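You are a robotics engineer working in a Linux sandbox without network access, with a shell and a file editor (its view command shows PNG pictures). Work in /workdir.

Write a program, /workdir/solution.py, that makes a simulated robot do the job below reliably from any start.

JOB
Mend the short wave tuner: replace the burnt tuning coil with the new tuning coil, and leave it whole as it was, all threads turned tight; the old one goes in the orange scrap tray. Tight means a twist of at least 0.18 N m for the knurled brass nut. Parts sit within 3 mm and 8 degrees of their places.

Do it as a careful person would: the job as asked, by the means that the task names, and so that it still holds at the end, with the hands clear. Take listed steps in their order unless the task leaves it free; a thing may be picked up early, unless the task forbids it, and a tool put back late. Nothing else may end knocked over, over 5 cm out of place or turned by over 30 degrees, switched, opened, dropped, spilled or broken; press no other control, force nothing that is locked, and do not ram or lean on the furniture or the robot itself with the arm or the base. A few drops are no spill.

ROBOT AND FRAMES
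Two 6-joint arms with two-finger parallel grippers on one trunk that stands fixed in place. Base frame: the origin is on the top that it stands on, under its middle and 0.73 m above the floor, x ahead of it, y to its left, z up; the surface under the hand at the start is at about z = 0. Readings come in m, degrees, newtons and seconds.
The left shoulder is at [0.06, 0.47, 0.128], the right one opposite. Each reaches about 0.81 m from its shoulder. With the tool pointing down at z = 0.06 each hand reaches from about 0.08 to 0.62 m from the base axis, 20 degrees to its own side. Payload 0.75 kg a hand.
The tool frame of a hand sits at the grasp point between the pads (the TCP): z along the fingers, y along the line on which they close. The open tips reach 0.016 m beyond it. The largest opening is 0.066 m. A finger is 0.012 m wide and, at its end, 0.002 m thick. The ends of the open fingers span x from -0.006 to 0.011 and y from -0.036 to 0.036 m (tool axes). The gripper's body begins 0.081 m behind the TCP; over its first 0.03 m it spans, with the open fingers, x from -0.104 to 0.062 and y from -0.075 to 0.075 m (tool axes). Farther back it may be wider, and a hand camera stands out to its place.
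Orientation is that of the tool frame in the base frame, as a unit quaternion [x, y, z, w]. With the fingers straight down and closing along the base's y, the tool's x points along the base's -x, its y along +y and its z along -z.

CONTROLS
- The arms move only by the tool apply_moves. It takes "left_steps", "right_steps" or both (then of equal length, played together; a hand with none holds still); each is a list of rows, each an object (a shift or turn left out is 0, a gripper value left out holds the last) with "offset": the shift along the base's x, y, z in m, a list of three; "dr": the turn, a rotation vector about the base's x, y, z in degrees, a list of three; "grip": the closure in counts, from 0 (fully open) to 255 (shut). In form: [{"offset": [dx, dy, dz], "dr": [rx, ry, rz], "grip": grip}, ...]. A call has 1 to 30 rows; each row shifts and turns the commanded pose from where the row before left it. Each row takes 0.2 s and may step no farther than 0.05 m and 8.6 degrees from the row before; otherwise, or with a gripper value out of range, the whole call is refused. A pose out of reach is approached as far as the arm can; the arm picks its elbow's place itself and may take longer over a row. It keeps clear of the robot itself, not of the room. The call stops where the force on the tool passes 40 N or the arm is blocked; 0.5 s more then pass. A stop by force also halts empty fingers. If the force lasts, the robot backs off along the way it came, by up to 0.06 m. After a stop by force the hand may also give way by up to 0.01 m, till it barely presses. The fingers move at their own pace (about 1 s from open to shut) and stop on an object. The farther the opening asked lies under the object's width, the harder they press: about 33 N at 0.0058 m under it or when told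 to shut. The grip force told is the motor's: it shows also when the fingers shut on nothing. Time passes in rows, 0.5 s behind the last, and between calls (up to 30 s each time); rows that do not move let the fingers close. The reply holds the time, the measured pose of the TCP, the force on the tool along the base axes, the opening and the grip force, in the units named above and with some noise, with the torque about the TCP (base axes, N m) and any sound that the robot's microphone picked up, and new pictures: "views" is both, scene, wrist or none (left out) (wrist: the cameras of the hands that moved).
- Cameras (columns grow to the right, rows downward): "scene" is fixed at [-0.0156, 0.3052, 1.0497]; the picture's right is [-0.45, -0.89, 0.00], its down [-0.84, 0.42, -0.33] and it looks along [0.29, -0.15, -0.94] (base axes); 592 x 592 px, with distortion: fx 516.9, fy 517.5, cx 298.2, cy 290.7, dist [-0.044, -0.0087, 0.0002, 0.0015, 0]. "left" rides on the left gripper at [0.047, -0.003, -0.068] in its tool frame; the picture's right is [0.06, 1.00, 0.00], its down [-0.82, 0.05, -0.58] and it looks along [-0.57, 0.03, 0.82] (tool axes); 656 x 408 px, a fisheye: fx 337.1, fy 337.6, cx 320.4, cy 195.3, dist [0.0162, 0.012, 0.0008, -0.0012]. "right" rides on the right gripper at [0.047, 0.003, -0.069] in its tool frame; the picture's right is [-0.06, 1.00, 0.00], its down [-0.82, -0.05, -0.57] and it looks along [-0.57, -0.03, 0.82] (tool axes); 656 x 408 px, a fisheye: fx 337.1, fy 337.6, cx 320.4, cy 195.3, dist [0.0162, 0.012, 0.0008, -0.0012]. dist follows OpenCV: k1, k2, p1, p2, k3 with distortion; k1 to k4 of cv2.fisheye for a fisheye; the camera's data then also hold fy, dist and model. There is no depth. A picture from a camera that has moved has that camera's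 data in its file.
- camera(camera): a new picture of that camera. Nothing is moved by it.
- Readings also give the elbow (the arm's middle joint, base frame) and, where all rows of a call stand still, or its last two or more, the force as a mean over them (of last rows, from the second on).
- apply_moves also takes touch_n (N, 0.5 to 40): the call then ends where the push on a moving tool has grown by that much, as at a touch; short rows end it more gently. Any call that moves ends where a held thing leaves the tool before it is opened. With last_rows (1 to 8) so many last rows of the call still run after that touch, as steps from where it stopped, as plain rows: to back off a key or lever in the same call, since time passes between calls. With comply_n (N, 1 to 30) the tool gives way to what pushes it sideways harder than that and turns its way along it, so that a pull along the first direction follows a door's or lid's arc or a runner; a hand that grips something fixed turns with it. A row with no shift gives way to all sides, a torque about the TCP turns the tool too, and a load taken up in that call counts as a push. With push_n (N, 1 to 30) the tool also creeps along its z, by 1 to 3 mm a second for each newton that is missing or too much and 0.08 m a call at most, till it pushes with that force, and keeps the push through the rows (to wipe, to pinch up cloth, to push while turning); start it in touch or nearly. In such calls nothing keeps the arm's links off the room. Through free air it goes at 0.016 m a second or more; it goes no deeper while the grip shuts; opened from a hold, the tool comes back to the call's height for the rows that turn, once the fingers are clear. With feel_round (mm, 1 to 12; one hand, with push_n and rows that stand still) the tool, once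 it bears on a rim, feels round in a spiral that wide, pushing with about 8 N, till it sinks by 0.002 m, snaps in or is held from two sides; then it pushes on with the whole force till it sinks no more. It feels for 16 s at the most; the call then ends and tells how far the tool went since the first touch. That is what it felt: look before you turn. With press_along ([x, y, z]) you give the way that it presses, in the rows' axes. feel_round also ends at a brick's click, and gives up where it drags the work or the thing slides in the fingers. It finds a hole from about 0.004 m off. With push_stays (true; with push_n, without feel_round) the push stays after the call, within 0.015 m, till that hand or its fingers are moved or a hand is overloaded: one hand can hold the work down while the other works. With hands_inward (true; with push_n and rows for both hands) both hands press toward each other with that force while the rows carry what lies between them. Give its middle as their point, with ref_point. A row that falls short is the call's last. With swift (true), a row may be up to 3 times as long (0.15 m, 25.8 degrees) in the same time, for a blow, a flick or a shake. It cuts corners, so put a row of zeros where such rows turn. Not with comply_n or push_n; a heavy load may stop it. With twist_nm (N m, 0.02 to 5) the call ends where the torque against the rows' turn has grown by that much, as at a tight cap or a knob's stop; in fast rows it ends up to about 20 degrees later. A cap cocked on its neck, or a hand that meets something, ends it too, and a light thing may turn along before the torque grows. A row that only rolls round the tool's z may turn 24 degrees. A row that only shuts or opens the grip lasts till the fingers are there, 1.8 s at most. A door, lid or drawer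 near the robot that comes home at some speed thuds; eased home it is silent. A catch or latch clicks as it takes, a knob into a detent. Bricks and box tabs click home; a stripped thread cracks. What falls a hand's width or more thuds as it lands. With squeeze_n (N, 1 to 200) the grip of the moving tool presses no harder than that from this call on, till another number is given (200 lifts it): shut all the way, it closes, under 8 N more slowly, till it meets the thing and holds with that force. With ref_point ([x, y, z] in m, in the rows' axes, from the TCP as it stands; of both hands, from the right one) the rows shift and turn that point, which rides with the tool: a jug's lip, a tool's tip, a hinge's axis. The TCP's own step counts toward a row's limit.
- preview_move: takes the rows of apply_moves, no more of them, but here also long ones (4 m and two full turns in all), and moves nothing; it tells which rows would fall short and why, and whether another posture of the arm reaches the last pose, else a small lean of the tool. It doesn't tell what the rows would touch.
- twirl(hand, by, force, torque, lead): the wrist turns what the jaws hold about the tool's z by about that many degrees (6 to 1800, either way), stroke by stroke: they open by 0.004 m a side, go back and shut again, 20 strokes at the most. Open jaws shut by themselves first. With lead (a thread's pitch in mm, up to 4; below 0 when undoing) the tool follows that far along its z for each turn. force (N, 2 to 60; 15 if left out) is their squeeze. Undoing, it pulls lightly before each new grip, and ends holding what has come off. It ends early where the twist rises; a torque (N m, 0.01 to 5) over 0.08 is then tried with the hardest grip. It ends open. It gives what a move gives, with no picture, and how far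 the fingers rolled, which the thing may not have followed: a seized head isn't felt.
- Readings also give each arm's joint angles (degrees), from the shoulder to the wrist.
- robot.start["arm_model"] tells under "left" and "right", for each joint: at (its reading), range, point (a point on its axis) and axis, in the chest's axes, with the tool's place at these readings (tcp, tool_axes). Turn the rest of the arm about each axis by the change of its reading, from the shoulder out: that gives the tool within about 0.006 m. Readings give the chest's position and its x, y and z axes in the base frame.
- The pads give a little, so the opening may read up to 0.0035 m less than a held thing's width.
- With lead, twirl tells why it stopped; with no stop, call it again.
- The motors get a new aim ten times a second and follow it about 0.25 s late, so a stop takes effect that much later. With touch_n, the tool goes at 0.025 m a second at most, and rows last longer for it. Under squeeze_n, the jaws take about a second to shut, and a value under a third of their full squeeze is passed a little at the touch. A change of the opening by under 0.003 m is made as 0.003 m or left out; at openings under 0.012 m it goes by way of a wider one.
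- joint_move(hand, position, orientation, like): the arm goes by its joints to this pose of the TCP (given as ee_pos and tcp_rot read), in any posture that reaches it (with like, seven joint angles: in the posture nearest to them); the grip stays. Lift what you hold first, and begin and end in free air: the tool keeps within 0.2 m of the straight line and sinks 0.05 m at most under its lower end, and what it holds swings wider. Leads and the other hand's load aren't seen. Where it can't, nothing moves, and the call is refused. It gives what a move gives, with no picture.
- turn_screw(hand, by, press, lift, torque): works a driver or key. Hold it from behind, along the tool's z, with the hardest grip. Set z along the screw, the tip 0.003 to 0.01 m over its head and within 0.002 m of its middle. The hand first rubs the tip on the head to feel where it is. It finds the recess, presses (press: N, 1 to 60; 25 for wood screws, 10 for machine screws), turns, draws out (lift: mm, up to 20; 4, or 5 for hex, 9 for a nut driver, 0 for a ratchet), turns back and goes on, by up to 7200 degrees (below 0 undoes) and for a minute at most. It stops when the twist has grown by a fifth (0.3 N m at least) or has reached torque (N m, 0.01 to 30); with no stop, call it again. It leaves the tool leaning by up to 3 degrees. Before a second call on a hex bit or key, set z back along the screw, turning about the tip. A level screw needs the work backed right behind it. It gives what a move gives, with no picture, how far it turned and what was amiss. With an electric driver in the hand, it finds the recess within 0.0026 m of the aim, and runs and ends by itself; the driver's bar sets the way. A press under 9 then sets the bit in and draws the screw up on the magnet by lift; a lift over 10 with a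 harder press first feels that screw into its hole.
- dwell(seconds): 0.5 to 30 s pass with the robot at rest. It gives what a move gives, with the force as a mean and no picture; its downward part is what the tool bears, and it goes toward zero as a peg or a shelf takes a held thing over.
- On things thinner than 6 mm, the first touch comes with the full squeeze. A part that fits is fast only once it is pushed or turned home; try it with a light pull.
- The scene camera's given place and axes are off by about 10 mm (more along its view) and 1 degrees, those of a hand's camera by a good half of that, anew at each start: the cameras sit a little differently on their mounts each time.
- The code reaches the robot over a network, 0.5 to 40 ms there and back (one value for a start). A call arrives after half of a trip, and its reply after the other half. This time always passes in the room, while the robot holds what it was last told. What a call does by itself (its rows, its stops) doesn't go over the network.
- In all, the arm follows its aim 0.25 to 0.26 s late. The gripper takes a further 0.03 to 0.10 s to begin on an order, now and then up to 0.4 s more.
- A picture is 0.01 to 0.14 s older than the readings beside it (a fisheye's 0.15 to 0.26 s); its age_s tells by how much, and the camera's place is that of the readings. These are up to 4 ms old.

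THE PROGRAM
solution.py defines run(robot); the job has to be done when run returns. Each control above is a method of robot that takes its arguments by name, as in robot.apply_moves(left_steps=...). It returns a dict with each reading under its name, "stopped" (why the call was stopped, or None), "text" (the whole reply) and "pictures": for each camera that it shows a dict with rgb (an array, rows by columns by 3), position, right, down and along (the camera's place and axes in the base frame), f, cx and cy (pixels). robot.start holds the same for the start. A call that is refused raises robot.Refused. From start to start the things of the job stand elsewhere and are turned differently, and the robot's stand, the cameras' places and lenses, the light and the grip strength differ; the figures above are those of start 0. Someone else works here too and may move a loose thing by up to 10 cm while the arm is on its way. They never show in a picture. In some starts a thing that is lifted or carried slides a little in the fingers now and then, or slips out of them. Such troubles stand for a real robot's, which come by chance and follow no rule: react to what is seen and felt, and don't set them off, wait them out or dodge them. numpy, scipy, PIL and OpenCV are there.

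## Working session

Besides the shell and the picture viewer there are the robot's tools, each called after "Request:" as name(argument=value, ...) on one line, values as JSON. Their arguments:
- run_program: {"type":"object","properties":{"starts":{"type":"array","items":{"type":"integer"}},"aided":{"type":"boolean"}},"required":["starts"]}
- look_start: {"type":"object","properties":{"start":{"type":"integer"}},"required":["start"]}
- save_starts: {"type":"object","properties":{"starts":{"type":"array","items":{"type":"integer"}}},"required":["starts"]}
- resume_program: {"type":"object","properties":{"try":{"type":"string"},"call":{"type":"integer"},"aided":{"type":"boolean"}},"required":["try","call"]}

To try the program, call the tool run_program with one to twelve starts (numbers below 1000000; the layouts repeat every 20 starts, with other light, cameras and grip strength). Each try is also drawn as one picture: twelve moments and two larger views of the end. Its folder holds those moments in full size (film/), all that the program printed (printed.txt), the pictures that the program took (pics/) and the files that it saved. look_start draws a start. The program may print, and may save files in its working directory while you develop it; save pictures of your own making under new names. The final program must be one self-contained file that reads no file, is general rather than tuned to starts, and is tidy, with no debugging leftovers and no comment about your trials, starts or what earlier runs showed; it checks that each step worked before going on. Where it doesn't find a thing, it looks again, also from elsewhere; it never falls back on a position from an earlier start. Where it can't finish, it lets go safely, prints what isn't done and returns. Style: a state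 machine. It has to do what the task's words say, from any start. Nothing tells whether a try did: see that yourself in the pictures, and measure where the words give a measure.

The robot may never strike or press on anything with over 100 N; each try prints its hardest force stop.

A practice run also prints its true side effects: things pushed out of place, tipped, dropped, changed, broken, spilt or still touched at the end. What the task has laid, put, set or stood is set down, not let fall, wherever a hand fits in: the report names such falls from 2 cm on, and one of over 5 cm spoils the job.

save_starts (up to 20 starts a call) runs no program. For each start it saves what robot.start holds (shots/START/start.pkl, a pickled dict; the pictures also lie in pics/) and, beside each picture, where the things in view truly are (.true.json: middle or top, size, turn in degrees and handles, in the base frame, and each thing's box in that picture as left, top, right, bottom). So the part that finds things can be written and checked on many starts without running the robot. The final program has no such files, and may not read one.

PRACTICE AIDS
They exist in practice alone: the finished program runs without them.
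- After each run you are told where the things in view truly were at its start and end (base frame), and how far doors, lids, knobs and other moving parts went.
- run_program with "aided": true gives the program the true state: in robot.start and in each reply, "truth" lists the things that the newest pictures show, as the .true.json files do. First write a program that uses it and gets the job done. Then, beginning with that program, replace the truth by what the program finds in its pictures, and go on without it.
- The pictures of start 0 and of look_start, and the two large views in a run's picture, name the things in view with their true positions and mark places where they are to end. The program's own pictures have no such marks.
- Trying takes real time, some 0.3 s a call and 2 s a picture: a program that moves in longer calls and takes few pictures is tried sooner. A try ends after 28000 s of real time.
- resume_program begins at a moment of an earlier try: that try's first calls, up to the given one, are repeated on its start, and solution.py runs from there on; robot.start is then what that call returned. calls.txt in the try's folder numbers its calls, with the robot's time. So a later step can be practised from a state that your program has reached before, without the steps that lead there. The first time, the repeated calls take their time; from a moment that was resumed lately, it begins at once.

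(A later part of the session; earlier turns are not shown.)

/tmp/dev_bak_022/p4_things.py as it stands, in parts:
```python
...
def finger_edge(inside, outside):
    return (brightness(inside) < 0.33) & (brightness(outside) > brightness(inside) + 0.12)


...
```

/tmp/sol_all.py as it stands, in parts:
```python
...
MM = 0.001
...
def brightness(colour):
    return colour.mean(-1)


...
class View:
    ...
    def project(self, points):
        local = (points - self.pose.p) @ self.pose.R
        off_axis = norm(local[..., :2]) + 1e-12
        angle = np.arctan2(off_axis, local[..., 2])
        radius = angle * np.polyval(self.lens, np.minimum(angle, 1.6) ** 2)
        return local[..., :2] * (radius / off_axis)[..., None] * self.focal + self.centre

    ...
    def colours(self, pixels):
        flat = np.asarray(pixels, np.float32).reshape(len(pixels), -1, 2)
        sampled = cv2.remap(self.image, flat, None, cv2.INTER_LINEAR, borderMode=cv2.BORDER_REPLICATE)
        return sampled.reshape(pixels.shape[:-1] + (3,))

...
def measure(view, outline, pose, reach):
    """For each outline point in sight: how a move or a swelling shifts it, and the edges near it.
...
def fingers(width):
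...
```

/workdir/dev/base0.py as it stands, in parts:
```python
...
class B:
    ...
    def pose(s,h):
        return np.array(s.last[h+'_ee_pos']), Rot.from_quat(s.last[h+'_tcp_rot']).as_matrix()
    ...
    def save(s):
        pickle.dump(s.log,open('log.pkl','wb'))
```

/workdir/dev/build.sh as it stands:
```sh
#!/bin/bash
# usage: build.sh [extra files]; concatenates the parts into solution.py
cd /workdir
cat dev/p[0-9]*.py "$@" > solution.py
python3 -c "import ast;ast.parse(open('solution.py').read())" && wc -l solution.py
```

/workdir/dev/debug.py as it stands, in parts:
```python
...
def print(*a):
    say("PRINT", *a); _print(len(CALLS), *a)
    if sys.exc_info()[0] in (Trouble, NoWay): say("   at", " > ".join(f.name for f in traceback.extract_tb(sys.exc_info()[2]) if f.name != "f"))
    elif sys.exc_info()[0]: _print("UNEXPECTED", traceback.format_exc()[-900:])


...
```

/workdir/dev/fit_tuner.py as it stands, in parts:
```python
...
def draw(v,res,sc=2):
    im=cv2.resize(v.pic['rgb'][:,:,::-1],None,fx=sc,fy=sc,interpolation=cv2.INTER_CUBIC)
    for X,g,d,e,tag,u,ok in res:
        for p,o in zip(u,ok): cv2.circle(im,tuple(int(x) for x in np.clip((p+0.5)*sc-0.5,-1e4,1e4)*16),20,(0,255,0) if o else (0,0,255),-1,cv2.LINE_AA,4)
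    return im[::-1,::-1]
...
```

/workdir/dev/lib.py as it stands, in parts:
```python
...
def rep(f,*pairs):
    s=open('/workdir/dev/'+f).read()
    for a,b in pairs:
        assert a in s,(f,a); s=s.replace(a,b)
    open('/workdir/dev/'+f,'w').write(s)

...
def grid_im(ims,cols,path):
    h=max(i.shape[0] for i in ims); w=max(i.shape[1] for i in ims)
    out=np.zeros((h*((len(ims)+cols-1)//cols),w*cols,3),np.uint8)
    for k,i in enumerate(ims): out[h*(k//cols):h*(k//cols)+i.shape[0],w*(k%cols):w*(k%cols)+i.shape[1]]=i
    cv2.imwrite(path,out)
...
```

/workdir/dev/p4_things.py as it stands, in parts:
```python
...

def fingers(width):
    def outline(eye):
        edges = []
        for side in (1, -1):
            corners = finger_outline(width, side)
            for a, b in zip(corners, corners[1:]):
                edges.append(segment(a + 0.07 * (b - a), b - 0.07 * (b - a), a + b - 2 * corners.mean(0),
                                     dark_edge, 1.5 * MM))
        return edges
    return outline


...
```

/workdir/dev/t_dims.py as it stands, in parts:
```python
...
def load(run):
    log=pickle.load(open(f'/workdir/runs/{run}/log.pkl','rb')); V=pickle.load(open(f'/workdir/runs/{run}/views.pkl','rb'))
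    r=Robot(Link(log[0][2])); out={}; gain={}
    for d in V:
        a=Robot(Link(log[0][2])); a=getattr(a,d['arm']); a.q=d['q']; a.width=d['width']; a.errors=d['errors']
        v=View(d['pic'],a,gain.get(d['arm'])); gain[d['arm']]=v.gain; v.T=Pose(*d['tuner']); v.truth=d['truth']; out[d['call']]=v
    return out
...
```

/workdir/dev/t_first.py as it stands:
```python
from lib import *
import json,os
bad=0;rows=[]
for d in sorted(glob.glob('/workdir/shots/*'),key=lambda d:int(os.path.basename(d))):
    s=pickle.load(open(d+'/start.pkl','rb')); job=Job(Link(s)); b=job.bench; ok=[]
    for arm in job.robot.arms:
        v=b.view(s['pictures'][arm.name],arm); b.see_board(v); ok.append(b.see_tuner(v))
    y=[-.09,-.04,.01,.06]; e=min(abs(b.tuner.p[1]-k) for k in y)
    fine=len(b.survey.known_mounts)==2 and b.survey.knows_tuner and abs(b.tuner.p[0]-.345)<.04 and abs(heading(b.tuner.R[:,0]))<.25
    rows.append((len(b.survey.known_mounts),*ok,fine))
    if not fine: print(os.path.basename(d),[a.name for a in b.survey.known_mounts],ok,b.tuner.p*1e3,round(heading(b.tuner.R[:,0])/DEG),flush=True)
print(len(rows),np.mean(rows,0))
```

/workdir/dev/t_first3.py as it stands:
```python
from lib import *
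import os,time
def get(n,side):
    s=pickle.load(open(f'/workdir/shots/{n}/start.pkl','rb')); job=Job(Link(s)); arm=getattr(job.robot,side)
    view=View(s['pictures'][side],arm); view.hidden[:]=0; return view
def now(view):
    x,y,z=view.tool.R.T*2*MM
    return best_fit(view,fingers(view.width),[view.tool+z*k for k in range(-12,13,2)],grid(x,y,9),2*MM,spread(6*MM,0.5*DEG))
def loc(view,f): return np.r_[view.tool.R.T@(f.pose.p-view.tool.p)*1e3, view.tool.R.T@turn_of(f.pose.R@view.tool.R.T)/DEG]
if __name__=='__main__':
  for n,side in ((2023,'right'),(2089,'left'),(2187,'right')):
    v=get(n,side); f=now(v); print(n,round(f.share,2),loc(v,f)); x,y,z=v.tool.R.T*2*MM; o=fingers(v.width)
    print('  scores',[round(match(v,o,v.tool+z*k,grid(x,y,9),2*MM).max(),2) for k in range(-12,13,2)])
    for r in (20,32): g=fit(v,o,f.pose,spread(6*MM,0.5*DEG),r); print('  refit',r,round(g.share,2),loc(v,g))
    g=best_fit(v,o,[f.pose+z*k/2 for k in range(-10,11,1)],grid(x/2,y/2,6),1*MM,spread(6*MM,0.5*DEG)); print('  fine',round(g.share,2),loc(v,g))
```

```bash
cd /workdir/dev && cat > t_first4.py <<'E'
from t_first3 import *
ims=[]
for n,side in ((2023,'right'),(2187,'right'),(2000,'right')):
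    v=get(n,side); f=now(v); o=fingers(v.width)
    im=draw(v,o,f.pose,sc=2,flip=False); ims.append(im[150:480]); 
    print(n,round(f.share,2),loc(v,f))
    for e in o(None):
        rows,off=measure(v,lambda _:[e],f.pose,12); m=off[np.arange(len(off)),np.abs(off).argmin(1)]; print('   ',np.round(m[::3],1))
grid_im(ims,1,'/tmp/f.png')
E
python3 t_first4.py
cat > t_first5.py <<'E'
from t_first3 import *
R=[]
for d in glob.glob('/workdir/shots/*'):
    for side in ('left','right'):
        n=int(os.path.basename(d)); v=get(n,side); f=now(v); R.append([n,side=='left',f.share,*loc(v,f)])
np.save('/tmp/fing.npy',R)
E
timeout 500 python3 t_first5.py; python3 - <<'E'
import numpy as np
np.set_printoptions(precision=2,suppress=True,linewidth=160)
R=np.load('/tmp/fing.npy'); print(R[:,3:].mean(0),R[:,3:].std(0)); print(np.percentile(R[:,2],[0,1,5,25,50])); print(R[np.argsort(R[:,2])[:12]])
for lo,hi in ((-20,-6),(-6,-2),(-2,2),(2,6),(6,9),(9,20)):
    m=(R[:,3]>lo)&(R[:,3]<=hi); print(lo,hi,m.sum(),R[m,2].mean().round(2),R[m,2].min().round(2))
E
```

```text
2023 0.67 [10.8   4.74 -0.74 -0.02  0.06  0.42]
    [-0.3 -0.  -0.3 -0.3 -0.4 -0.2 -0.5 -0.5 -0.4 -0.7]
    [0.7 0.5]
    [  1.6  -2.3  -4.1  -6.2  -8.3 -10.6   inf   inf]
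    [-0.4 -0.4 -0.4 -0.3 -0.2 -0.3 -0.2 -0.4 -0.5 -0.3]
    [-0.2 -0.6]
    [ -0.3  -4.5  -6.6  -8.7 -10.9   inf  -0.4  -0.2]
2187 0.65 [14.41  5.12 -6.93  0.39  0.27  1.17]
    [-0.5 -0.5 -0.4 -0.5 -0.2 -0.5 -0.2 -0.4 -0.2 -0.3]
    [3.2 3.7]
    [ 4.4  0.9 -0.6 -1.9 -3.6 -5.3 -7.1 -9.1]
    [-0.3  inf  0.  -0.3 -0.4 -0.3 -0.4 -0.5 -0.5 -0.5]
    [ 0.1 -0.3]
    [ -2.   -4.1  -6.1  -8.1 -10.4   inf  -0.3  -0.4]
2000 0.96 [-2.81 -1.87 -6.24  0.25  0.21 -0.5 ]
    [-0.   0.  -0.3 -0.   0.   0.2  0.2  0.2  0.2  0. ]
    [-0.1  0. ]
    [ inf  inf  0.4 -0.   0.2 -0.1  0.  -0.2]
    [-0.   0.   0.  -0.1 -0.1  0.1  0.   0.  -0.  -0. ]
    [0.1 0.2]
    [ 0.  -0.1  0.   0.   0.1 -0.1 -0.  -0.1]
[ 0.14 -0.31 -0.59  0.1   0.03  0.04] [4.69 3.61 5.74 0.38 0.33 0.39]
[0.56 0.81 0.89 0.95 0.97]
[[2089.      1.      0.56   11.     -3.45  -11.21    0.61   -0.05   -0.22]
 [2187.      0.      0.65   14.41    5.12   -6.93    0.39    0.27    1.17]
 [2023.      0.      0.67   10.8     4.74   -0.74   -0.02    0.06    0.42]
 [2006.      0.      0.73    9.45    5.87    0.39    0.18    0.      0.31]
 [2170.      1.      0.8     6.29   -0.59    1.42   -0.21    0.1     0.3 ]
 [   6.      0.      0.81   12.29   -0.8    -0.99   -0.14    0.61   -0.25]
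 [2059.      0.      0.82    9.82   -1.39   -2.31    0.13    0.35    0.09]
 [2182.      0.      0.84    8.57    0.78   -4.21   -0.05   -0.17    0.11]
 [2005.      1.      0.85    7.43    6.19   -4.72   -0.11    0.16    0.34]
 [2168.      0.      0.86    0.53    3.14    5.37    0.11    0.28   -0.51]
 [2108.      0.      0.86    2.92    3.12    0.95   -0.18   -0.13   -0.02]
 [2136.      0.      0.86    8.84   -0.29   -6.44    0.35   -0.27   -0.77]]
-20 -6 46 0.98 0.92
-6 -2 124 0.97 0.87
-2 2 168 0.97 0.86
2 6 132 0.97 0.86
6 9 35 0.93 0.8
9 20 15 0.84 0.56
```

View /tmp/f.png

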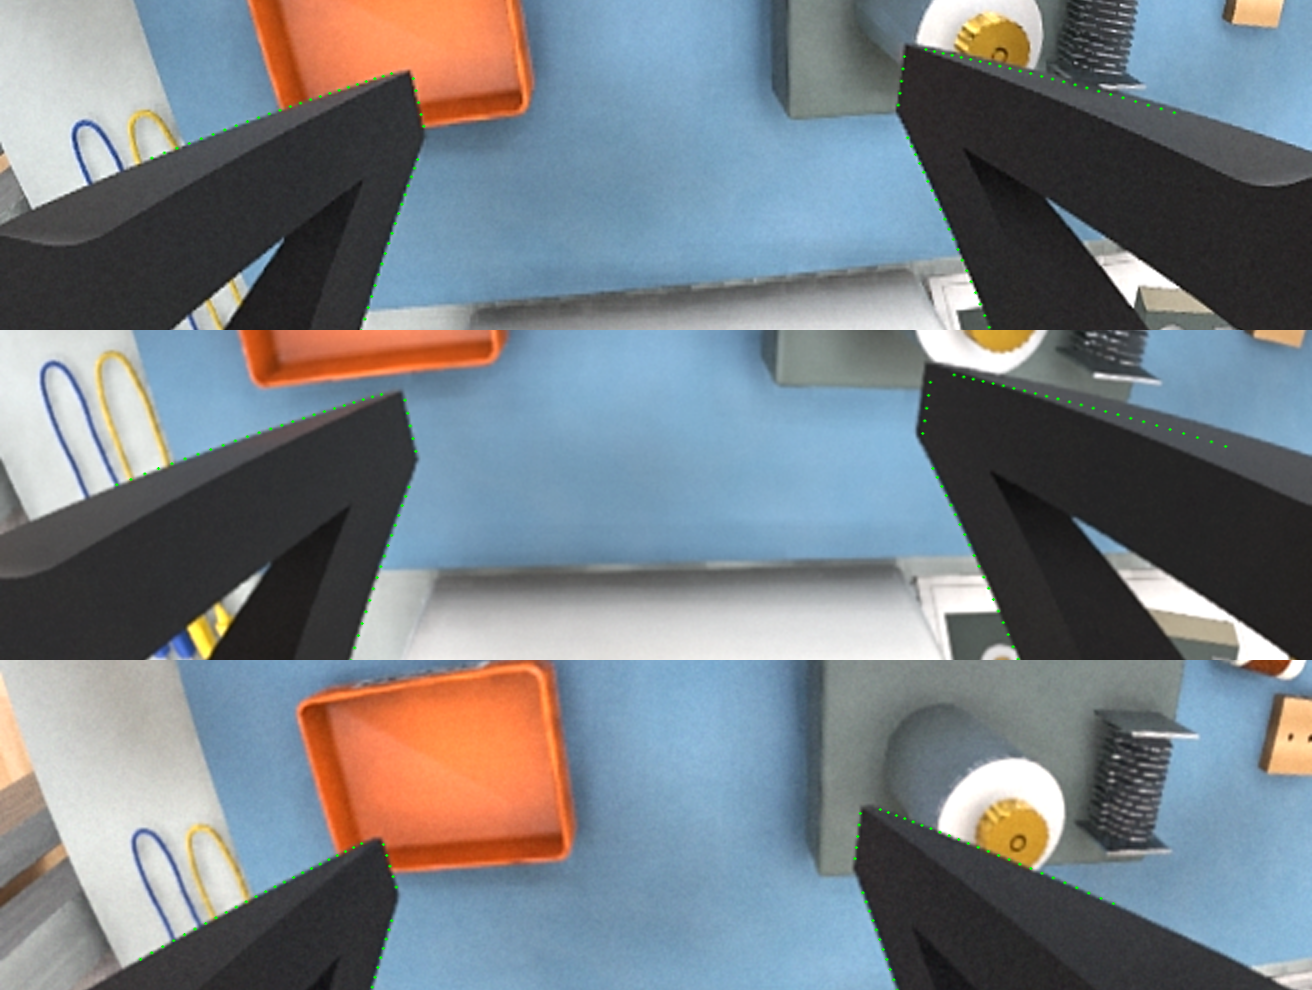

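```bash
cd /workdir/dev && python3 - <<'E'
from t_first3 import *
import lib
for n,side in ((2023,'right'),(2187,'right'),(2089,'left'),(2006,'right'),(2170,'left'),(6,'right')):
    v=get(n,side); f=now(v); e=fingers(v.width)(None)[2]; px=v.project(f.pose@e.points)[8::5]
    print(n,[np.round(brightness(v.colours(p+np.array([[0,k] for k in (-6,-3,3,5,14)],float))),2) for p in px[:3]])
E
cp p4_things.py /tmp/p4_047.py; python3 - <<'E'
from lib import rep
rep('p4_things.py',('''def fingers(width):
''','''def finger_edge(inside, outside):
    """A finger's rim, and not the crease between its lit face and its dark one."""
    return (brightness(inside) < 0.45) & (brightness(outside) > np.maximum(0.42, brightness(inside) + 0.12))


def fingers(width):
'''),('''                                     dark_edge, 1.5 * MM))''','''                                     finger_edge, 1.5 * MM))'''))
E
cp /tmp/fing.npy /tmp/fing0.npy; timeout 500 python3 t_first5.py; cat > t_first6.py <<'E'
import numpy as np
np.set_printoptions(precision=2,suppress=True,linewidth=160)
R=np.load('/tmp/fing.npy'); O=np.load('/tmp/fing0.npy'); print(np.percentile(R[:,2],[0,1,5,25,50]),np.percentile(O[:,2],[0,1,5,25,50])); print(R[np.argsort(R[:,2])[:6]])
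D=R-O; print(D[:,3:].mean(0),D[:,3:].std(0))
for i in np.argsort(-np.abs(D[:,3:6]).max(1))[:10]: print(R[i],'was',O[i,2:])
E
python3 t_first6.py
```

```text
2023 [array([0.5 , 0.46, 0.36, 0.32, 0.16], dtype=float32), array([0.31, 0.28, 0.33, 0.33, 0.16], dtype=float32), array([0.23, 0.71, 0.34, 0.34, 0.21], dtype=float32)]
2187 [array([0.46, 0.35, 0.16, 0.15, 0.15], dtype=float32), array([0.36, 0.33, 0.32, 0.18, 0.15], dtype=float32), array([0.34, 0.34, 0.33, 0.33, 0.14], dtype=float32)]
2089 [array([0.33, 0.34, 0.17, 0.18, 0.17], dtype=float32), array([0.32, 0.32, 0.27, 0.17, 0.17], dtype=float32), array([0.31, 0.31, 0.3 , 0.3 , 0.15], dtype=float32)]
2006 [array([0.49, 0.33, 0.27, 0.19, 0.17], dtype=float32), array([0.35, 0.33, 0.32, 0.31, 0.16], dtype=float32), array([0.28, 0.32, 0.32, 0.31, 0.16], dtype=float32)]
2170 [array([0.62, 0.62, 0.34, 0.34, 0.19], dtype=float32), array([0.63, 0.63, 0.33, 0.34, 0.26], dtype=float32), array([0.65, 0.66, 0.32, 0.32, 0.31], dtype=float32)]
6 [array([0.51, 0.55, 0.33, 0.33, 0.15], dtype=float32), array([0.45, 0.46, 0.32, 0.32, 0.17], dtype=float32), array([0.42, 0.46, 0.32, 0.32, 0.32], dtype=float32)]
[0.7  0.77 0.82 0.9  0.95] [0.56 0.81 0.89 0.95 0.97]
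[[ 101.      0.      0.7    -7.68    8.56   34.08   -0.88   -0.9     0.63]
 [2087.      0.      0.72    2.5    -1.46   -6.8     0.05   -0.72    0.25]
 [  12.      0.      0.75   -2.37   -0.02   -2.01    0.12    0.12   -0.42]
 [2168.      0.      0.76    0.54    3.16    5.33    0.19    0.22   -0.49]
 [2047.      0.      0.77   -1.96    0.76    1.08    0.08    0.57   -0.77]
 [2167.      0.      0.77    6.12    0.76   -7.82   -0.14    0.3     0.06]]
[-0.02  0.01  0.07  0.   -0.01 -0.  ] [0.47 0.38 1.32 0.06 0.05 0.09]
[101.     0.     0.7   -7.68   8.56  34.08  -0.88  -0.9    0.63] was [0.99 2.9  0.06 4.47 0.15 0.16 0.07]
[2089.      1.      0.9    11.9    -3.52   -6.56    0.63   -0.17   -0.23] was [  0.56  11.    -3.45 -11.21   0.61  -0.05  -0.22]
[2006.      0.      0.77    9.7     5.18    2.09   -0.22   -0.21   -1.09] was [0.73 9.45 5.87 0.39 0.18 0.   0.31]
[2187.      0.      0.89   14.75    4.4    -5.67   -0.13    0.12   -0.13] was [ 0.65 14.41  5.12 -6.93  0.39  0.27  1.17]
[2169.      1.      0.89   -3.53    8.47    7.74   -0.36    0.81    0.45] was [ 0.96 -3.57  8.5   8.03 -0.4   0.86  0.44]
[2023.      0.      0.79   11.      4.47   -0.65   -0.3     0.07   -0.14] was [ 0.67 10.8   4.74 -0.74 -0.02  0.06  0.42]
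[2115.      1.      0.91   -1.74   -3.4    -4.72    0.27    0.21   -0.4 ] was [ 0.99 -1.71 -3.39 -4.9   0.21  0.21 -0.42]
[2159.      1.      0.89   -2.06   -7.73    3.33    0.55   -0.08    0.37] was [ 1.   -2.03 -7.73  3.18  0.58 -0.08  0.37]
[116.     0.     0.83  -3.98  -3.14   8.22  -0.53  -0.14   0.42] was [ 0.93 -3.96 -3.13  8.11 -0.56 -0.13  0.42]
[2133.      1.      0.89    6.     -4.42    4.92    0.25    0.36    0.51] was [ 0.93  5.99 -4.42  5.03  0.22  0.35  0.5 ]
```

```bash
cd /workdir/dev && cat > t_first7.py <<'E'
from t_first3 import *
import lib,sys
hi,lo=float(sys.argv[1]),float(sys.argv[2])
lib.finger_edge=lambda i,o:(brightness(i)<hi)&(brightness(o)>np.maximum(lo,brightness(i)+0.12))
O=np.load('/tmp/fing0.npy'); R=[]
for n,l in O[:,:2]:
    v=get(int(n),'left' if l else 'right'); f=now(v); R.append([n,l,f.share,*loc(v,f)])
R=np.array(R); D=R-O
print(hi,lo,np.percentile(R[:,2],[0,1,5,25,50])); print(R[np.argsort(R[:,2])[:4]])
for i in np.argsort(-np.abs(D[:,3:6]).max(1))[:6]: print(R[i],'was',O[i,2:6])
E
(OMP_NUM_THREADS=1 timeout 560 python3 t_first7.py 0.38 0.37 > /tmp/a.txt &  OMP_NUM_THREADS=1 timeout 560 python3 t_first7.py 0.38 0 > /tmp/b.txt; wait); cat /tmp/a.txt /tmp/b.txt
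```

```text
0.38 0.37 [0.78 0.8  0.84 0.93 0.96]
[[2087.      0.      0.78    2.5    -1.46   -6.8     0.04   -0.7     0.24]
 [2067.      0.      0.79    0.11    1.21   -4.65    0.01    0.76   -0.28]
 [2168.      0.      0.8     0.54    3.15    5.35    0.16    0.24   -0.5 ]
 [2006.      0.      0.8     9.7     5.16    2.09   -0.26   -0.17   -1.1 ]]
[2089.      1.      0.95   11.91   -3.52   -6.57    0.64   -0.17   -0.23] was [  0.56  11.    -3.45 -11.21]
[2006.      0.      0.8     9.7     5.16    2.09   -0.26   -0.17   -1.1 ] was [0.73 9.45 5.87 0.39]
[2187.      0.      0.9    14.75    4.4    -5.67   -0.14    0.13   -0.13] was [ 0.65 14.41  5.12 -6.93]
[2023.      0.      0.83   11.      4.46   -0.65   -0.33    0.08   -0.15] was [ 0.67 10.8   4.74 -0.74]
[2115.      1.      0.92   -1.74   -3.4    -4.73    0.26    0.22   -0.41] was [ 0.99 -1.71 -3.39 -4.9 ]
[2175.      1.      0.94   -1.16   -0.01    3.6     0.06    0.29    0.12] was [ 0.99 -1.15 -0.01  3.5 ]
0.38 0.0 [0.73 0.87 0.89 0.95 0.97]
[[2006.      0.      0.73    9.45    5.87    0.39    0.18    0.      0.31]
 [   2.      0.      0.86    3.78    4.67    2.23    0.32   -0.24   -0.16]
 [2108.      0.      0.86    2.92    3.12    0.95   -0.18   -0.13   -0.02]
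 [2136.      0.      0.86    8.84   -0.29   -6.44    0.35   -0.27   -0.77]]
[2089.      1.      0.96   11.91   -3.52   -6.57    0.64   -0.17   -0.23] was [  0.56  11.    -3.45 -11.21]
[2187.      0.      0.93   14.75    4.4    -5.67   -0.14    0.13   -0.14] was [ 0.65 14.41  5.12 -6.93]
[2023.      0.      0.88   11.      4.46   -0.71   -0.35    0.08   -0.15] was [ 0.67 10.8   4.74 -0.74]
[2168.      0.      0.88    0.54    3.13    5.34    0.11    0.28   -0.52] was [0.86 0.53 3.14 5.37]
[2016.      0.      0.89   -3.58    2.32    1.23   -0.46   -0.45    0.45] was [ 0.89 -3.58  2.32  1.21]
[2059.      0.      0.88    9.83   -1.4    -2.33    0.11    0.38    0.07] was [ 0.82  9.82 -1.39 -2.31]
```

```bash
cd /workdir/dev && python3 - <<'E'
from lib import rep
rep('p4_things.py',('''(brightness(inside) < 0.45) & (brightness(outside) > np.maximum(0.42, brightness(inside) + 0.12))''','''(brightness(inside) < 0.38) & (brightness(outside) > np.maximum(0.37, brightness(inside) + 0.12))'''))
E
cd ..
dev/build.sh && diff dev/solution_047.bak solution.py; python3 dev/t_ends.py 049
```

```text
2334 solution.py
448c448
< BOARD_COLOUR = np.array([0.49, 0.645, 0.765], np.float32)
---
> BOARD_COLOUR, FINGER_GREY = np.array([0.49, 0.645, 0.765], np.float32), 0.155
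497a498,501
>         """Gains that give the board its own blue.
> 
>         The board is picked out under the gains from before, or at first under those that make the fingers grey.
>         """
499,504c503,507
<         blue = blueness(colours)
<         least = max(0.05, 0.6 * np.percentile(blue, 95))
<         board = colours[(blue > least) & (brightness(colours) > 0.25)]
<         if before is not None and len(board) < 0.06 * len(colours):
<             return before
<         return BOARD_COLOUR / np.median(board, 0) if len(board) else np.ones(3, np.float32)
---
>         darkest = colours[np.argsort(brightness(colours))[:len(colours) // 5]]
>         rough = FINGER_GREY / (darkest.mean(0) + 1e-3) if before is None else before
>         blue = blueness(colours * rough)
>         board = colours[(blue > max(0.07, 0.65 * np.percentile(blue, 95))) & (brightness(colours * rough) > 0.3)]
>         return BOARD_COLOUR / np.median(board, 0) if len(board) > 0.06 * len(colours) else rough
829a833,837
> def finger_edge(inside, outside):
>     """A finger's rim, and not the crease between its lit face and its dark one."""
>     return (brightness(inside) < 0.38) & (brightness(outside) > np.maximum(0.37, brightness(inside) + 0.12))
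> 
> 
837c845
<                                      dark_edge, 1.5 * MM))
---
>                                      finger_edge, 1.5 * MM))
```

View /tmp/ends.png

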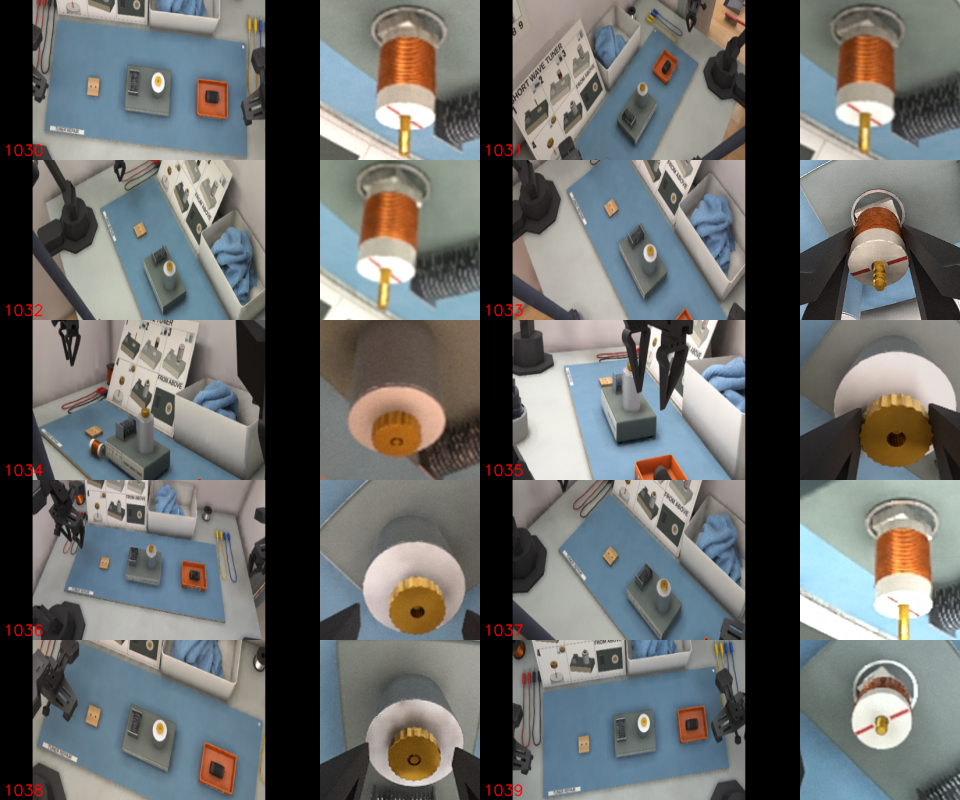

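View /workdir/runs/049_start1037/film.png

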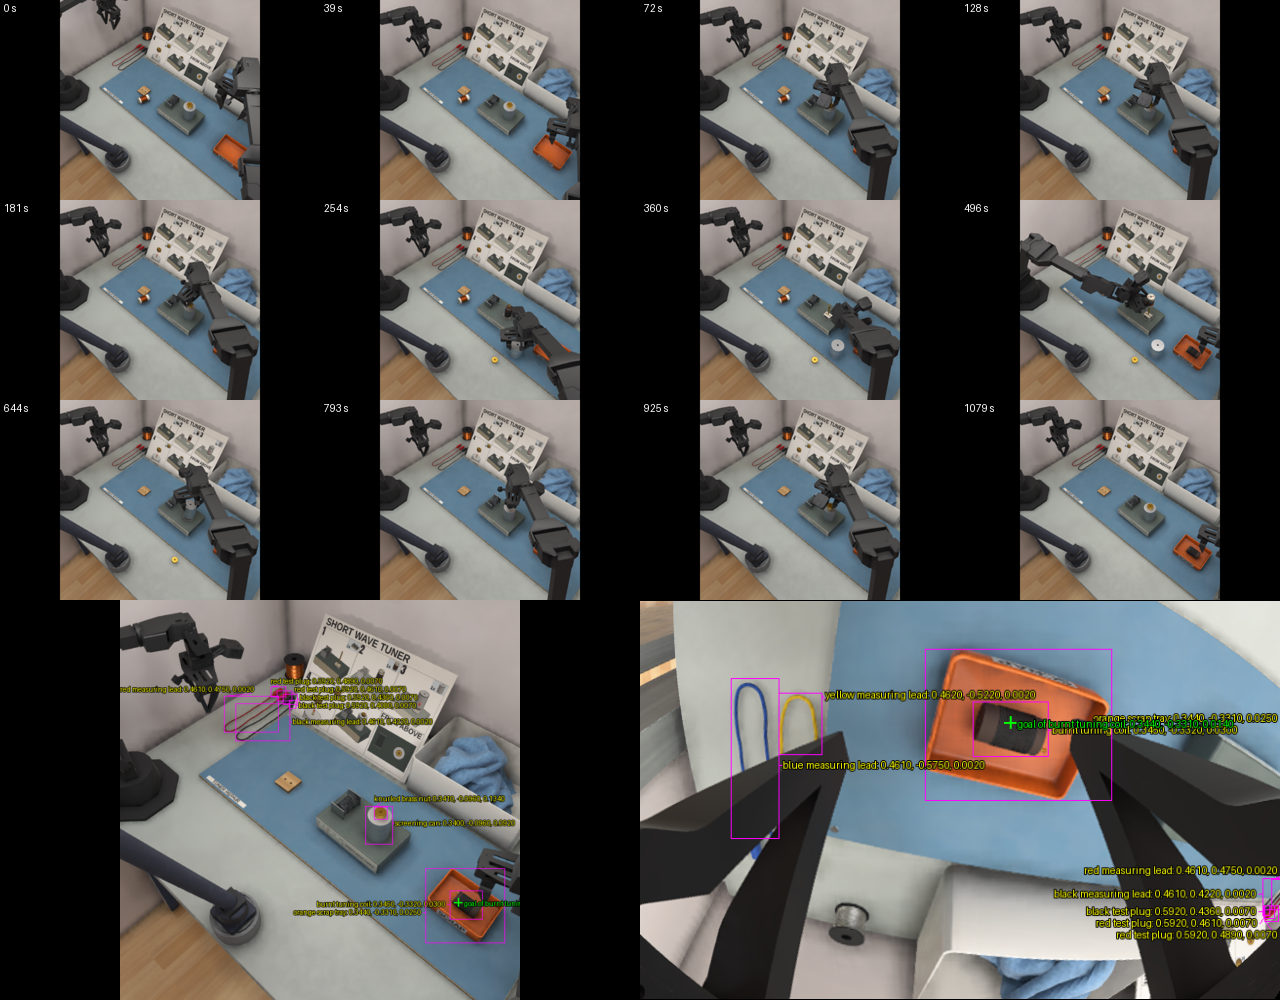

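Request:
run_program(starts=[1034,2023,2089,2187,2006,2165,2114,2189], aided=false)

```text
start 1034: the program ran to its end; ended at 1019 s after 858 calls; force stops 0; side effects: none; picture: runs/061_start1034/film.png
truly, at the start (base frame, m): screening can middle [0.345, 0.06, 0.092], turned -90.0 degrees; new tuning coil middle [0.279, 0.228, 0.026], turned -174.0 degrees; knurled brass nut middle [0.345, 0.06, 0.134], turned -90.0 degrees; orange scrap tray top [0.345, -0.18, 0.014], turned -90.0 degrees; tuner case middle [0.345, 0.1, 0.076], turned -90.0 degrees; tuner repair board middle [0.365, 0.1, 0.01], turned -90.0 degrees; orange scrap tray middle [0.345, -0.18, 0.025], turned -90.0 degrees; tuner leaflet middle [0.645, 0.328, 0.133], turned -90.0 degrees; blue antistatic t-shirt middle [0.635, -0.018, 0.049], its own corners (two of the hem, then the upper outer ends) [[0.543, -0.026, 0.01], [0.645, 0.002, 0.007], [0.554, -0.146, 0.017], [0.567, 0.042, 0.006]], the middle of its top edge [0.743, -0.049, 0.01], 12% lying open; washing basket middle [0.643, -0.04, 0.06], turned -90.0 degrees
truly, at the end (base frame, m): screening can middle [0.343, 0.059, 0.092], turned -93.0 degrees; knurled brass nut middle [0.343, 0.059, 0.134], turned -69.0 degrees; burnt tuning coil middle [0.345, -0.181, 0.03], turned 0.0 degrees; orange scrap tray top [0.345, -0.18, 0.014], turned -90.0 degrees; blue measuring lead middle [0.461, -0.425, 0.002]; yellow measuring lead middle [0.462, -0.372, 0.002]; orange scrap tray middle [0.345, -0.18, 0.025], turned -90.0 degrees; black measuring lead middle [0.461, 0.572, 0.002]; tuner case middle [0.344, 0.099, 0.076], turned -91.0 degrees; red measuring lead middle [0.461, 0.625, 0.002]; tuner repair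 board middle [0.365, 0.1, 0.01], turned -90.0 degrees; blue test plug middle [0.592, -0.411, 0.007], turned -90.0 degrees; yellow test plug middle [0.592, -0.386, 0.007], turned -90.0 degrees; blue test plug middle [0.592, -0.439, 0.007], turned -90.0 degrees; yellow test plug middle [0.592, -0.358, 0.007], turned -90.0 degrees; tuner leaflet middle [0.645, 0.328, 0.133], turned -90.0 degrees
Trouble in putting the can back: the can is not where it was
After 6.1 turns the nut took 0.34 N m, and 0.38 in a new grip.
The tuner is mended.

start 2023: the program ran to its end; ended at 982 s after 841 calls; force stops 0; side effects: none; picture: runs/061_start2023/film.png
truly, at the start (base frame, m): screening can middle [0.345, -0.04, 0.092], turned -90.0 degrees; new tuning coil middle [0.256, 0.197, 0.026], turned -177.0 degrees; knurled brass nut middle [0.345, -0.04, 0.134], turned -90.0 degrees; orange scrap tray top [0.345, -0.28, 0.014], turned -90.0 degrees; tuner case middle [0.345, 0.0, 0.076], turned -90.0 degrees; tuner repair board middle [0.365, 0.0, 0.01], turned -90.0 degrees; orange scrap tray middle [0.345, -0.28, 0.025], turned -90.0 degrees; tuner leaflet middle [0.645, 0.228, 0.133], turned -90.0 degrees; blue antistatic t-shirt middle [0.635, -0.118, 0.049], its own corners (two of the hem, then the upper outer ends) [[0.543, -0.126, 0.01], [0.645, -0.098, 0.007], [0.554, -0.246, 0.017], [0.567, -0.058, 0.006]], the middle of its top edge [0.743, -0.149, 0.01], 12% lying open; washing basket middle [0.643, -0.14, 0.06], turned -90.0 degrees; yellow measuring lead middle [0.462, -0.472, 0.002]
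truly, at the end (base frame, m): screening can middle [0.344, -0.041, 0.092], turned -90.0 degrees; new tuning coil middle [0.344, -0.041, 0.088], turned 90.0 degrees; knurled brass nut middle [0.344, -0.041, 0.134], turned -126.0 degrees; burnt tuning coil middle [0.348, -0.284, 0.03], turned -180.0 degrees; orange scrap tray top [0.345, -0.281, 0.014], turned -90.0 degrees; orange scrap tray middle [0.345, -0.281, 0.025], turned -90.0 degrees; black measuring lead middle [0.461, 0.472, 0.002]; yellow measuring lead middle [0.462, -0.472, 0.002]; red measuring lead middle [0.461, 0.525, 0.002]; blue measuring lead middle [0.461, -0.525, 0.002]; black test plug middle [0.592, 0.458, 0.007], turned -90.0 degrees; black test plug middle [0.592, 0.486, 0.007], turned -90.0 degrees; yellow test plug middle [0.592, -0.458, 0.007], turned -90.0 degrees; yellow test plug middle [0.592, -0.486, 0.007], turned -90.0 degrees; red test plug middle [0.592, 0.511, 0.007], turned -90.0 degrees; blue test plug middle [0.592, -0.511, 0.007], turned -90.0 degrees
After 6.1 turns the nut took 0.30 N m, and 0.33 in a new grip.
The tuner is mended.

start 2089: the program ran to its end; ended at 1111 s after 948 calls; force stops 0; side effects: none; picture: runs/061_start2089/film.png
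truly, at the start (base frame, m): screening can middle [0.345, -0.04, 0.092], turned -90.0 degrees; new tuning coil middle [0.389, 0.214, 0.026], turned 176.0 degrees; knurled brass nut middle [0.345, -0.04, 0.134], turned -90.0 degrees; orange scrap tray top [0.345, -0.28, 0.014], turned -90.0 degrees; tuner case middle [0.345, 0.0, 0.076], turned -90.0 degrees; orange scrap tray middle [0.345, -0.28, 0.025], turned -90.0 degrees; tuner repair board middle [0.365, 0.0, 0.01], turned -90.0 degrees; blue antistatic t-shirt middle [0.635, -0.117, 0.049], its own corners (two of the hem, then the upper outer ends) [[0.543, -0.126, 0.01], [0.645, -0.098, 0.007], [0.554, -0.246, 0.017], [0.567, -0.058, 0.006]], the middle of its top edge [0.743, -0.149, 0.01], 12% lying open; washing basket middle [0.643, -0.14, 0.06], turned -90.0 degrees; tuner leaflet middle [0.645, 0.228, 0.133], turned -90.0 degrees; yellow measuring lead middle [0.462, -0.472, 0.002]
truly, at the end (base frame, m): screening can middle [0.343, -0.042, 0.092], turned -76.0 degrees; knurled brass nut middle [0.343, -0.042, 0.134], turned -124.0 degrees; burnt tuning coil middle [0.34, -0.281, 0.03], turned 0.0 degrees; orange scrap tray top [0.345, -0.281, 0.014], turned -90.0 degrees; orange scrap tray middle [0.345, -0.281, 0.025], turned -90.0 degrees; black measuring lead middle [0.461, 0.472, 0.002]; yellow measuring lead middle [0.462, -0.472, 0.002]; blue measuring lead middle [0.461, -0.525, 0.002]; red measuring lead middle [0.461, 0.525, 0.002]; yellow test plug middle [0.592, -0.458, 0.007], turned -90.0 degrees; black test plug middle [0.592, 0.458, 0.007], turned -90.0 degrees; yellow test plug middle [0.592, -0.486, 0.007], turned -90.0 degrees; black test plug middle [0.592, 0.486, 0.007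], turned -90.0 degrees; blue test plug middle [0.592, -0.511, 0.007], turned -90.0 degrees; red test plug middle [0.592, 0.511, 0.007], turned -90.0 degrees; blue test plug middle [0.592, -0.539, 0.007], turned -90.0 degrees
Trouble in taking off the can: the can has left the fingers
Trouble in putting the new coil on the rod: the new coil has left the fingers
Trouble in putting the can back: the can has left the fingers
After 6.1 turns the nut took 0.31 N m, and 0.33 in a new grip.
The tuner is mended.

start 2187: the program ran to its end; ended at 1106 s after 978 calls; force stops 0; side effects: none; picture: runs/061_start2187/film.png
truly, at the start (base frame, m): screening can middle [0.345, 0.01, 0.092], turned -90.0 degrees; new tuning coil middle [0.346, 0.378, 0.026], turned 179.0 degrees; knurled brass nut middle [0.345, 0.01, 0.134], turned -90.0 degrees; orange scrap tray top [0.345, -0.23, 0.014], turned -90.0 degrees; tuner case middle [0.345, 0.05, 0.076], turned -90.0 degrees; orange scrap tray middle [0.345, -0.23, 0.025], turned -90.0 degrees; tuner repair board middle [0.365, 0.05, 0.01], turned -90.0 degrees; blue antistatic t-shirt middle [0.635, -0.068, 0.049], its own corners (two of the hem, then the upper outer ends) [[0.543, -0.076, 0.01], [0.645, -0.048, 0.007], [0.554, -0.196, 0.017], [0.567, -0.008, 0.006]], the middle of its top edge [0.743, -0.099, 0.01], 12% lying open; tuner leaflet middle [0.645, 0.278, 0.133], turned -90.0 degrees; washing basket middle [0.643, -0.09, 0.06], turned -90.0 degrees; yellow measuring lead middle [0.462, -0.422, 0.002]
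truly, at the end (base frame, m): screening can middle [0.333, 0.01, 0.092], turned -93.0 degrees; knurled brass nut middle [0.333, 0.01, 0.134], turned -100.0 degrees; burnt tuning coil middle [0.342, -0.225, 0.03], turned -1.0 degrees; orange scrap tray top [0.344, -0.229, 0.014], turned -90.0 degrees; orange scrap tray middle [0.344, -0.229, 0.025], turned -90.0 degrees; yellow measuring lead middle [0.462, -0.422, 0.002]; blue measuring lead middle [0.461, -0.475, 0.002]; black measuring lead middle [0.461, 0.522, 0.002]; red measuring lead middle [0.461, 0.575, 0.002]; yellow test plug middle [0.592, -0.408, 0.007], turned -90.0 degrees; yellow test plug middle [0.592, -0.436, 0.007], turned -90.0 degrees; blue test plug middle [0.592, -0.461, 0.007], turned -90.0 degrees; black test plug middle [0.592, 0.508, 0.007], turned -90.0 degrees; blue test plug middle [0.592, -0.489, 0.007], turned -90.0 degrees; tuner case middle [0.336, 0.05, 0.076], turned -95.0 degrees; black test plug middle [0.592, 0.536, 0.007], turned -90.0 degrees
After 6.3 turns the nut took 0.34 N m, and 0.38 in a new grip.
The tuner is mended.

start 2006: the program ran to its end; ended at 933 s after 801 calls; force stops 0; side effects: none; picture: runs/061_start2006/film.png
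truly, at the start (base frame, m): screening can middle [0.345, -0.04, 0.092], turned -90.0 degrees; new tuning coil middle [0.384, 0.223, 0.026], turned 7.0 degrees; knurled brass nut middle [0.345, -0.04, 0.134], turned -90.0 degrees; orange scrap tray top [0.345, -0.28, 0.014], turned -90.0 degrees; tuner case middle [0.345, 0.0, 0.076], turned -90.0 degrees; orange scrap tray middle [0.345, -0.28, 0.025], turned -90.0 degrees; tuner repair board middle [0.365, 0.0, 0.01], turned -90.0 degrees; tuner leaflet middle [0.645, 0.228, 0.133], turned -90.0 degrees; blue antistatic t-shirt middle [0.635, -0.118, 0.049], its own corners (two of the hem, then the upper outer ends) [[0.543, -0.126, 0.01], [0.645, -0.098, 0.007], [0.554, -0.246, 0.017], [0.567, -0.058, 0.006]], the middle of its top edge [0.743, -0.149, 0.01], 12% lying open; washing basket middle [0.643, -0.14, 0.06], turned -90.0 degrees; yellow measuring lead middle [0.462, -0.472, 0.002]
truly, at the end (base frame, m): screening can middle [0.344, -0.041, 0.092], turned -88.0 degrees; new tuning coil middle [0.344, -0.041, 0.088], turned 90.0 degrees; knurled brass nut middle [0.344, -0.041, 0.134], turned -129.0 degrees; burnt tuning coil middle [0.349, -0.282, 0.03], turned 179.0 degrees; orange scrap tray top [0.345, -0.281, 0.014], turned -90.0 degrees; orange scrap tray middle [0.345, -0.281, 0.025], turned -90.0 degrees; black measuring lead middle [0.461, 0.472, 0.002]; yellow measuring lead middle [0.462, -0.472, 0.002]; red measuring lead middle [0.461, 0.525, 0.002]; blue measuring lead middle [0.461, -0.525, 0.002]; yellow test plug middle [0.592, -0.458, 0.007], turned -90.0 degrees; black test plug middle [0.592, 0.458, 0.007], turned -90.0 degrees; yellow test plug middle [0.592, -0.486, 0.007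], turned -90.0 degrees; black test plug middle [0.592, 0.486, 0.007], turned -90.0 degrees; blue test plug middle [0.592, -0.511, 0.007], turned -90.0 degrees; red test plug middle [0.592, 0.511, 0.007], turned -90.0 degrees
After 6.1 turns the nut took 0.30 N m, and 0.36 in a new grip.
The tuner is mended.

start 2165: the program ran to its end; ended at 925 s after 801 calls; force stops 0; side effects: none; picture: runs/061_start2165/film.png
truly, at the start (base frame, m): screening can middle [0.345, -0.09, 0.092], turned -90.0 degrees; new tuning coil middle [0.346, 0.277, 0.026], turned -175.0 degrees; knurled brass nut middle [0.345, -0.09, 0.134], turned -90.0 degrees; orange scrap tray top [0.345, -0.33, 0.014], turned -90.0 degrees; tuner case middle [0.345, -0.05, 0.076], turned -90.0 degrees; tuner repair board middle [0.365, -0.05, 0.01], turned -90.0 degrees; orange scrap tray middle [0.345, -0.33, 0.025], turned -90.0 degrees; blue antistatic t-shirt middle [0.635, -0.168, 0.049], its own corners (two of the hem, then the upper outer ends) [[0.543, -0.176, 0.01], [0.645, -0.148, 0.007], [0.554, -0.296, 0.017], [0.567, -0.108, 0.006]], the middle of its top edge [0.743, -0.199, 0.01], 12% lying open; washing basket middle [0.643, -0.19, 0.06], turned -90.0 degrees; tuner leaflet middle [0.645, 0.178, 0.133], turned -90.0 degrees
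truly, at the end (base frame, m): screening can middle [0.344, -0.091, 0.092], turned -91.0 degrees; new tuning coil middle [0.345, -0.091, 0.088], turned 91.0 degrees; knurled brass nut middle [0.345, -0.091, 0.134], turned -159.0 degrees; burnt tuning coil middle [0.347, -0.332, 0.03], turned -1.0 degrees; orange scrap tray top [0.345, -0.331, 0.014], turned -90.0 degrees; orange scrap tray middle [0.345, -0.331, 0.025], turned -90.0 degrees; black measuring lead middle [0.461, 0.422, 0.002]; red measuring lead middle [0.461, 0.475, 0.002]; yellow measuring lead middle [0.462, -0.522, 0.002]; blue measuring lead middle [0.461, -0.575, 0.002]; black test plug middle [0.592, 0.408, 0.007], turned -90.0 degrees; black test plug middle [0.592, 0.436, 0.007], turned -90.0 degrees; red test plug middle [0.592, 0.461, 0.007], turned -90.0 degrees; red test plug middle [0.592, 0.489, 0.007], turned -90.0 degrees; yellow test plug middle [0.592, -0.508, 0.007], turned -90.0 degrees; yellow test plug middle [0.592, -0.536, 0.007], turned -90.0 degrees
After 6.2 turns the nut took 0.35 N m, and 0.34 in a new grip.
The tuner is mended.

start 2114: the program ran to its end; ended at 989 s after 847 calls; force stops 0; side effects: none; picture: runs/061_start2114/film.png
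truly, at the start (base frame, m): screening can middle [0.345, 0.06, 0.092], turned -90.0 degrees; new tuning coil middle [0.279, 0.228, 0.026], turned -174.0 degrees; knurled brass nut middle [0.345, 0.06, 0.134], turned -90.0 degrees; orange scrap tray top [0.345, -0.18, 0.014], turned -90.0 degrees; tuner case middle [0.345, 0.1, 0.076], turned -90.0 degrees; orange scrap tray middle [0.345, -0.18, 0.025], turned -90.0 degrees; tuner repair board middle [0.365, 0.1, 0.01], turned -90.0 degrees; tuner leaflet middle [0.645, 0.328, 0.133], turned -90.0 degrees; blue antistatic t-shirt middle [0.635, -0.018, 0.049], its own corners (two of the hem, then the upper outer ends) [[0.543, -0.026, 0.01], [0.645, 0.002, 0.007], [0.554, -0.146, 0.017], [0.567, 0.042, 0.006]], the middle of its top edge [0.743, -0.049, 0.01], 12% lying open; washing basket middle [0.643, -0.04, 0.06], turned -90.0 degrees; black measuring lead middle [0.461, 0.572, 0.002]
truly, at the end (base frame, m): screening can middle [0.345, 0.06, 0.092], turned -91.0 degrees; knurled brass nut middle [0.345, 0.059, 0.134], turned -91.0 degrees; burnt tuning coil middle [0.346, -0.193, 0.03], turned -179.0 degrees; orange scrap tray top [0.345, -0.18, 0.014], turned -90.0 degrees; blue measuring lead middle [0.461, -0.425, 0.002]; yellow measuring lead middle [0.462, -0.372, 0.002]; orange scrap tray middle [0.345, -0.18, 0.025], turned -90.0 degrees; black measuring lead middle [0.461, 0.572, 0.002]; tuner case middle [0.345, 0.099, 0.076], turned -90.0 degrees; red measuring lead middle [0.461, 0.625, 0.002]; tuner repair board middle [0.365, 0.1, 0.01], turned -90.0 degrees; blue test plug middle [0.592, -0.411, 0.007], turned -90.0 degrees; yellow test plug middle [0.592, -0.386, 0.007], turned -90.0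 degrees; blue test plug middle [0.592, -0.439, 0.007], turned -90.0 degrees; yellow test plug middle [0.592, -0.358, 0.007], turned -90.0 degrees; tuner leaflet middle [0.645, 0.328, 0.133], turned -90.0 degrees
Trouble in putting the burnt coil in the scrap tray: the burnt coil has left the fingers
After 6.1 turns the nut took 0.28 N m, and 0.33 in a new grip.
The tuner is mended.

start 2189: the program ran to its end; ended at 993 s after 868 calls; force stops 0; side effects: none; picture: runs/061_start2189/film.png
truly, at the start (base frame, m): screening can middle [0.345, -0.04, 0.092], turned -90.0 degrees; new tuning coil middle [0.389, 0.214, 0.026], turned 176.0 degrees; knurled brass nut middle [0.345, -0.04, 0.134], turned -90.0 degrees; orange scrap tray top [0.345, -0.28, 0.014], turned -90.0 degrees; tuner case middle [0.345, 0.0, 0.076], turned -90.0 degrees; orange scrap tray middle [0.345, -0.28, 0.025], turned -90.0 degrees; tuner repair board middle [0.365, 0.0, 0.01], turned -90.0 degrees; tuner leaflet middle [0.645, 0.228, 0.133], turned -90.0 degrees; blue antistatic t-shirt middle [0.635, -0.118, 0.049], its own corners (two of the hem, then the upper outer ends) [[0.543, -0.126, 0.01], [0.645, -0.098, 0.007], [0.554, -0.246, 0.017], [0.567, -0.058, 0.006]], the middle of its top edge [0.743, -0.149, 0.01], 12% lying open; washing basket middle [0.643, -0.14, 0.06], turned -90.0 degrees; yellow measuring lead middle [0.462, -0.472, 0.002]
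truly, at the end (base frame, m): screening can middle [0.344, -0.041, 0.092], turned -89.0 degrees; new tuning coil middle [0.345, -0.041, 0.088], turned 90.0 degrees; knurled brass nut middle [0.345, -0.041, 0.134], turned -106.0 degrees; burnt tuning coil middle [0.345, -0.278, 0.03], turned 180.0 degrees; orange scrap tray top [0.345, -0.28, 0.014], turned -90.0 degrees; orange scrap tray middle [0.345, -0.28, 0.025], turned -90.0 degrees; black measuring lead middle [0.461, 0.472, 0.002]; yellow measuring lead middle [0.462, -0.472, 0.002]; blue measuring lead middle [0.461, -0.525, 0.002]; red measuring lead middle [0.461, 0.525, 0.002]; yellow test plug middle [0.592, -0.458, 0.007], turned -90.0 degrees; black test plug middle [0.592, 0.458, 0.007], turned -90.0 degrees; yellow test plug middle [0.592, -0.486, 0.007], turned -90.0 degrees; black test plug middle [0.592, 0.486, 0.007], turned -90.0 degrees; blue test plug middle [0.592, -0.511, 0.007], turned -90.0 degrees; red test plug middle [0.592, 0.511, 0.007], turned -90.0 degrees
After 6.1 turns the nut took 0.32 N m, and 0.35 in a new grip.
The tuner is mended.
```

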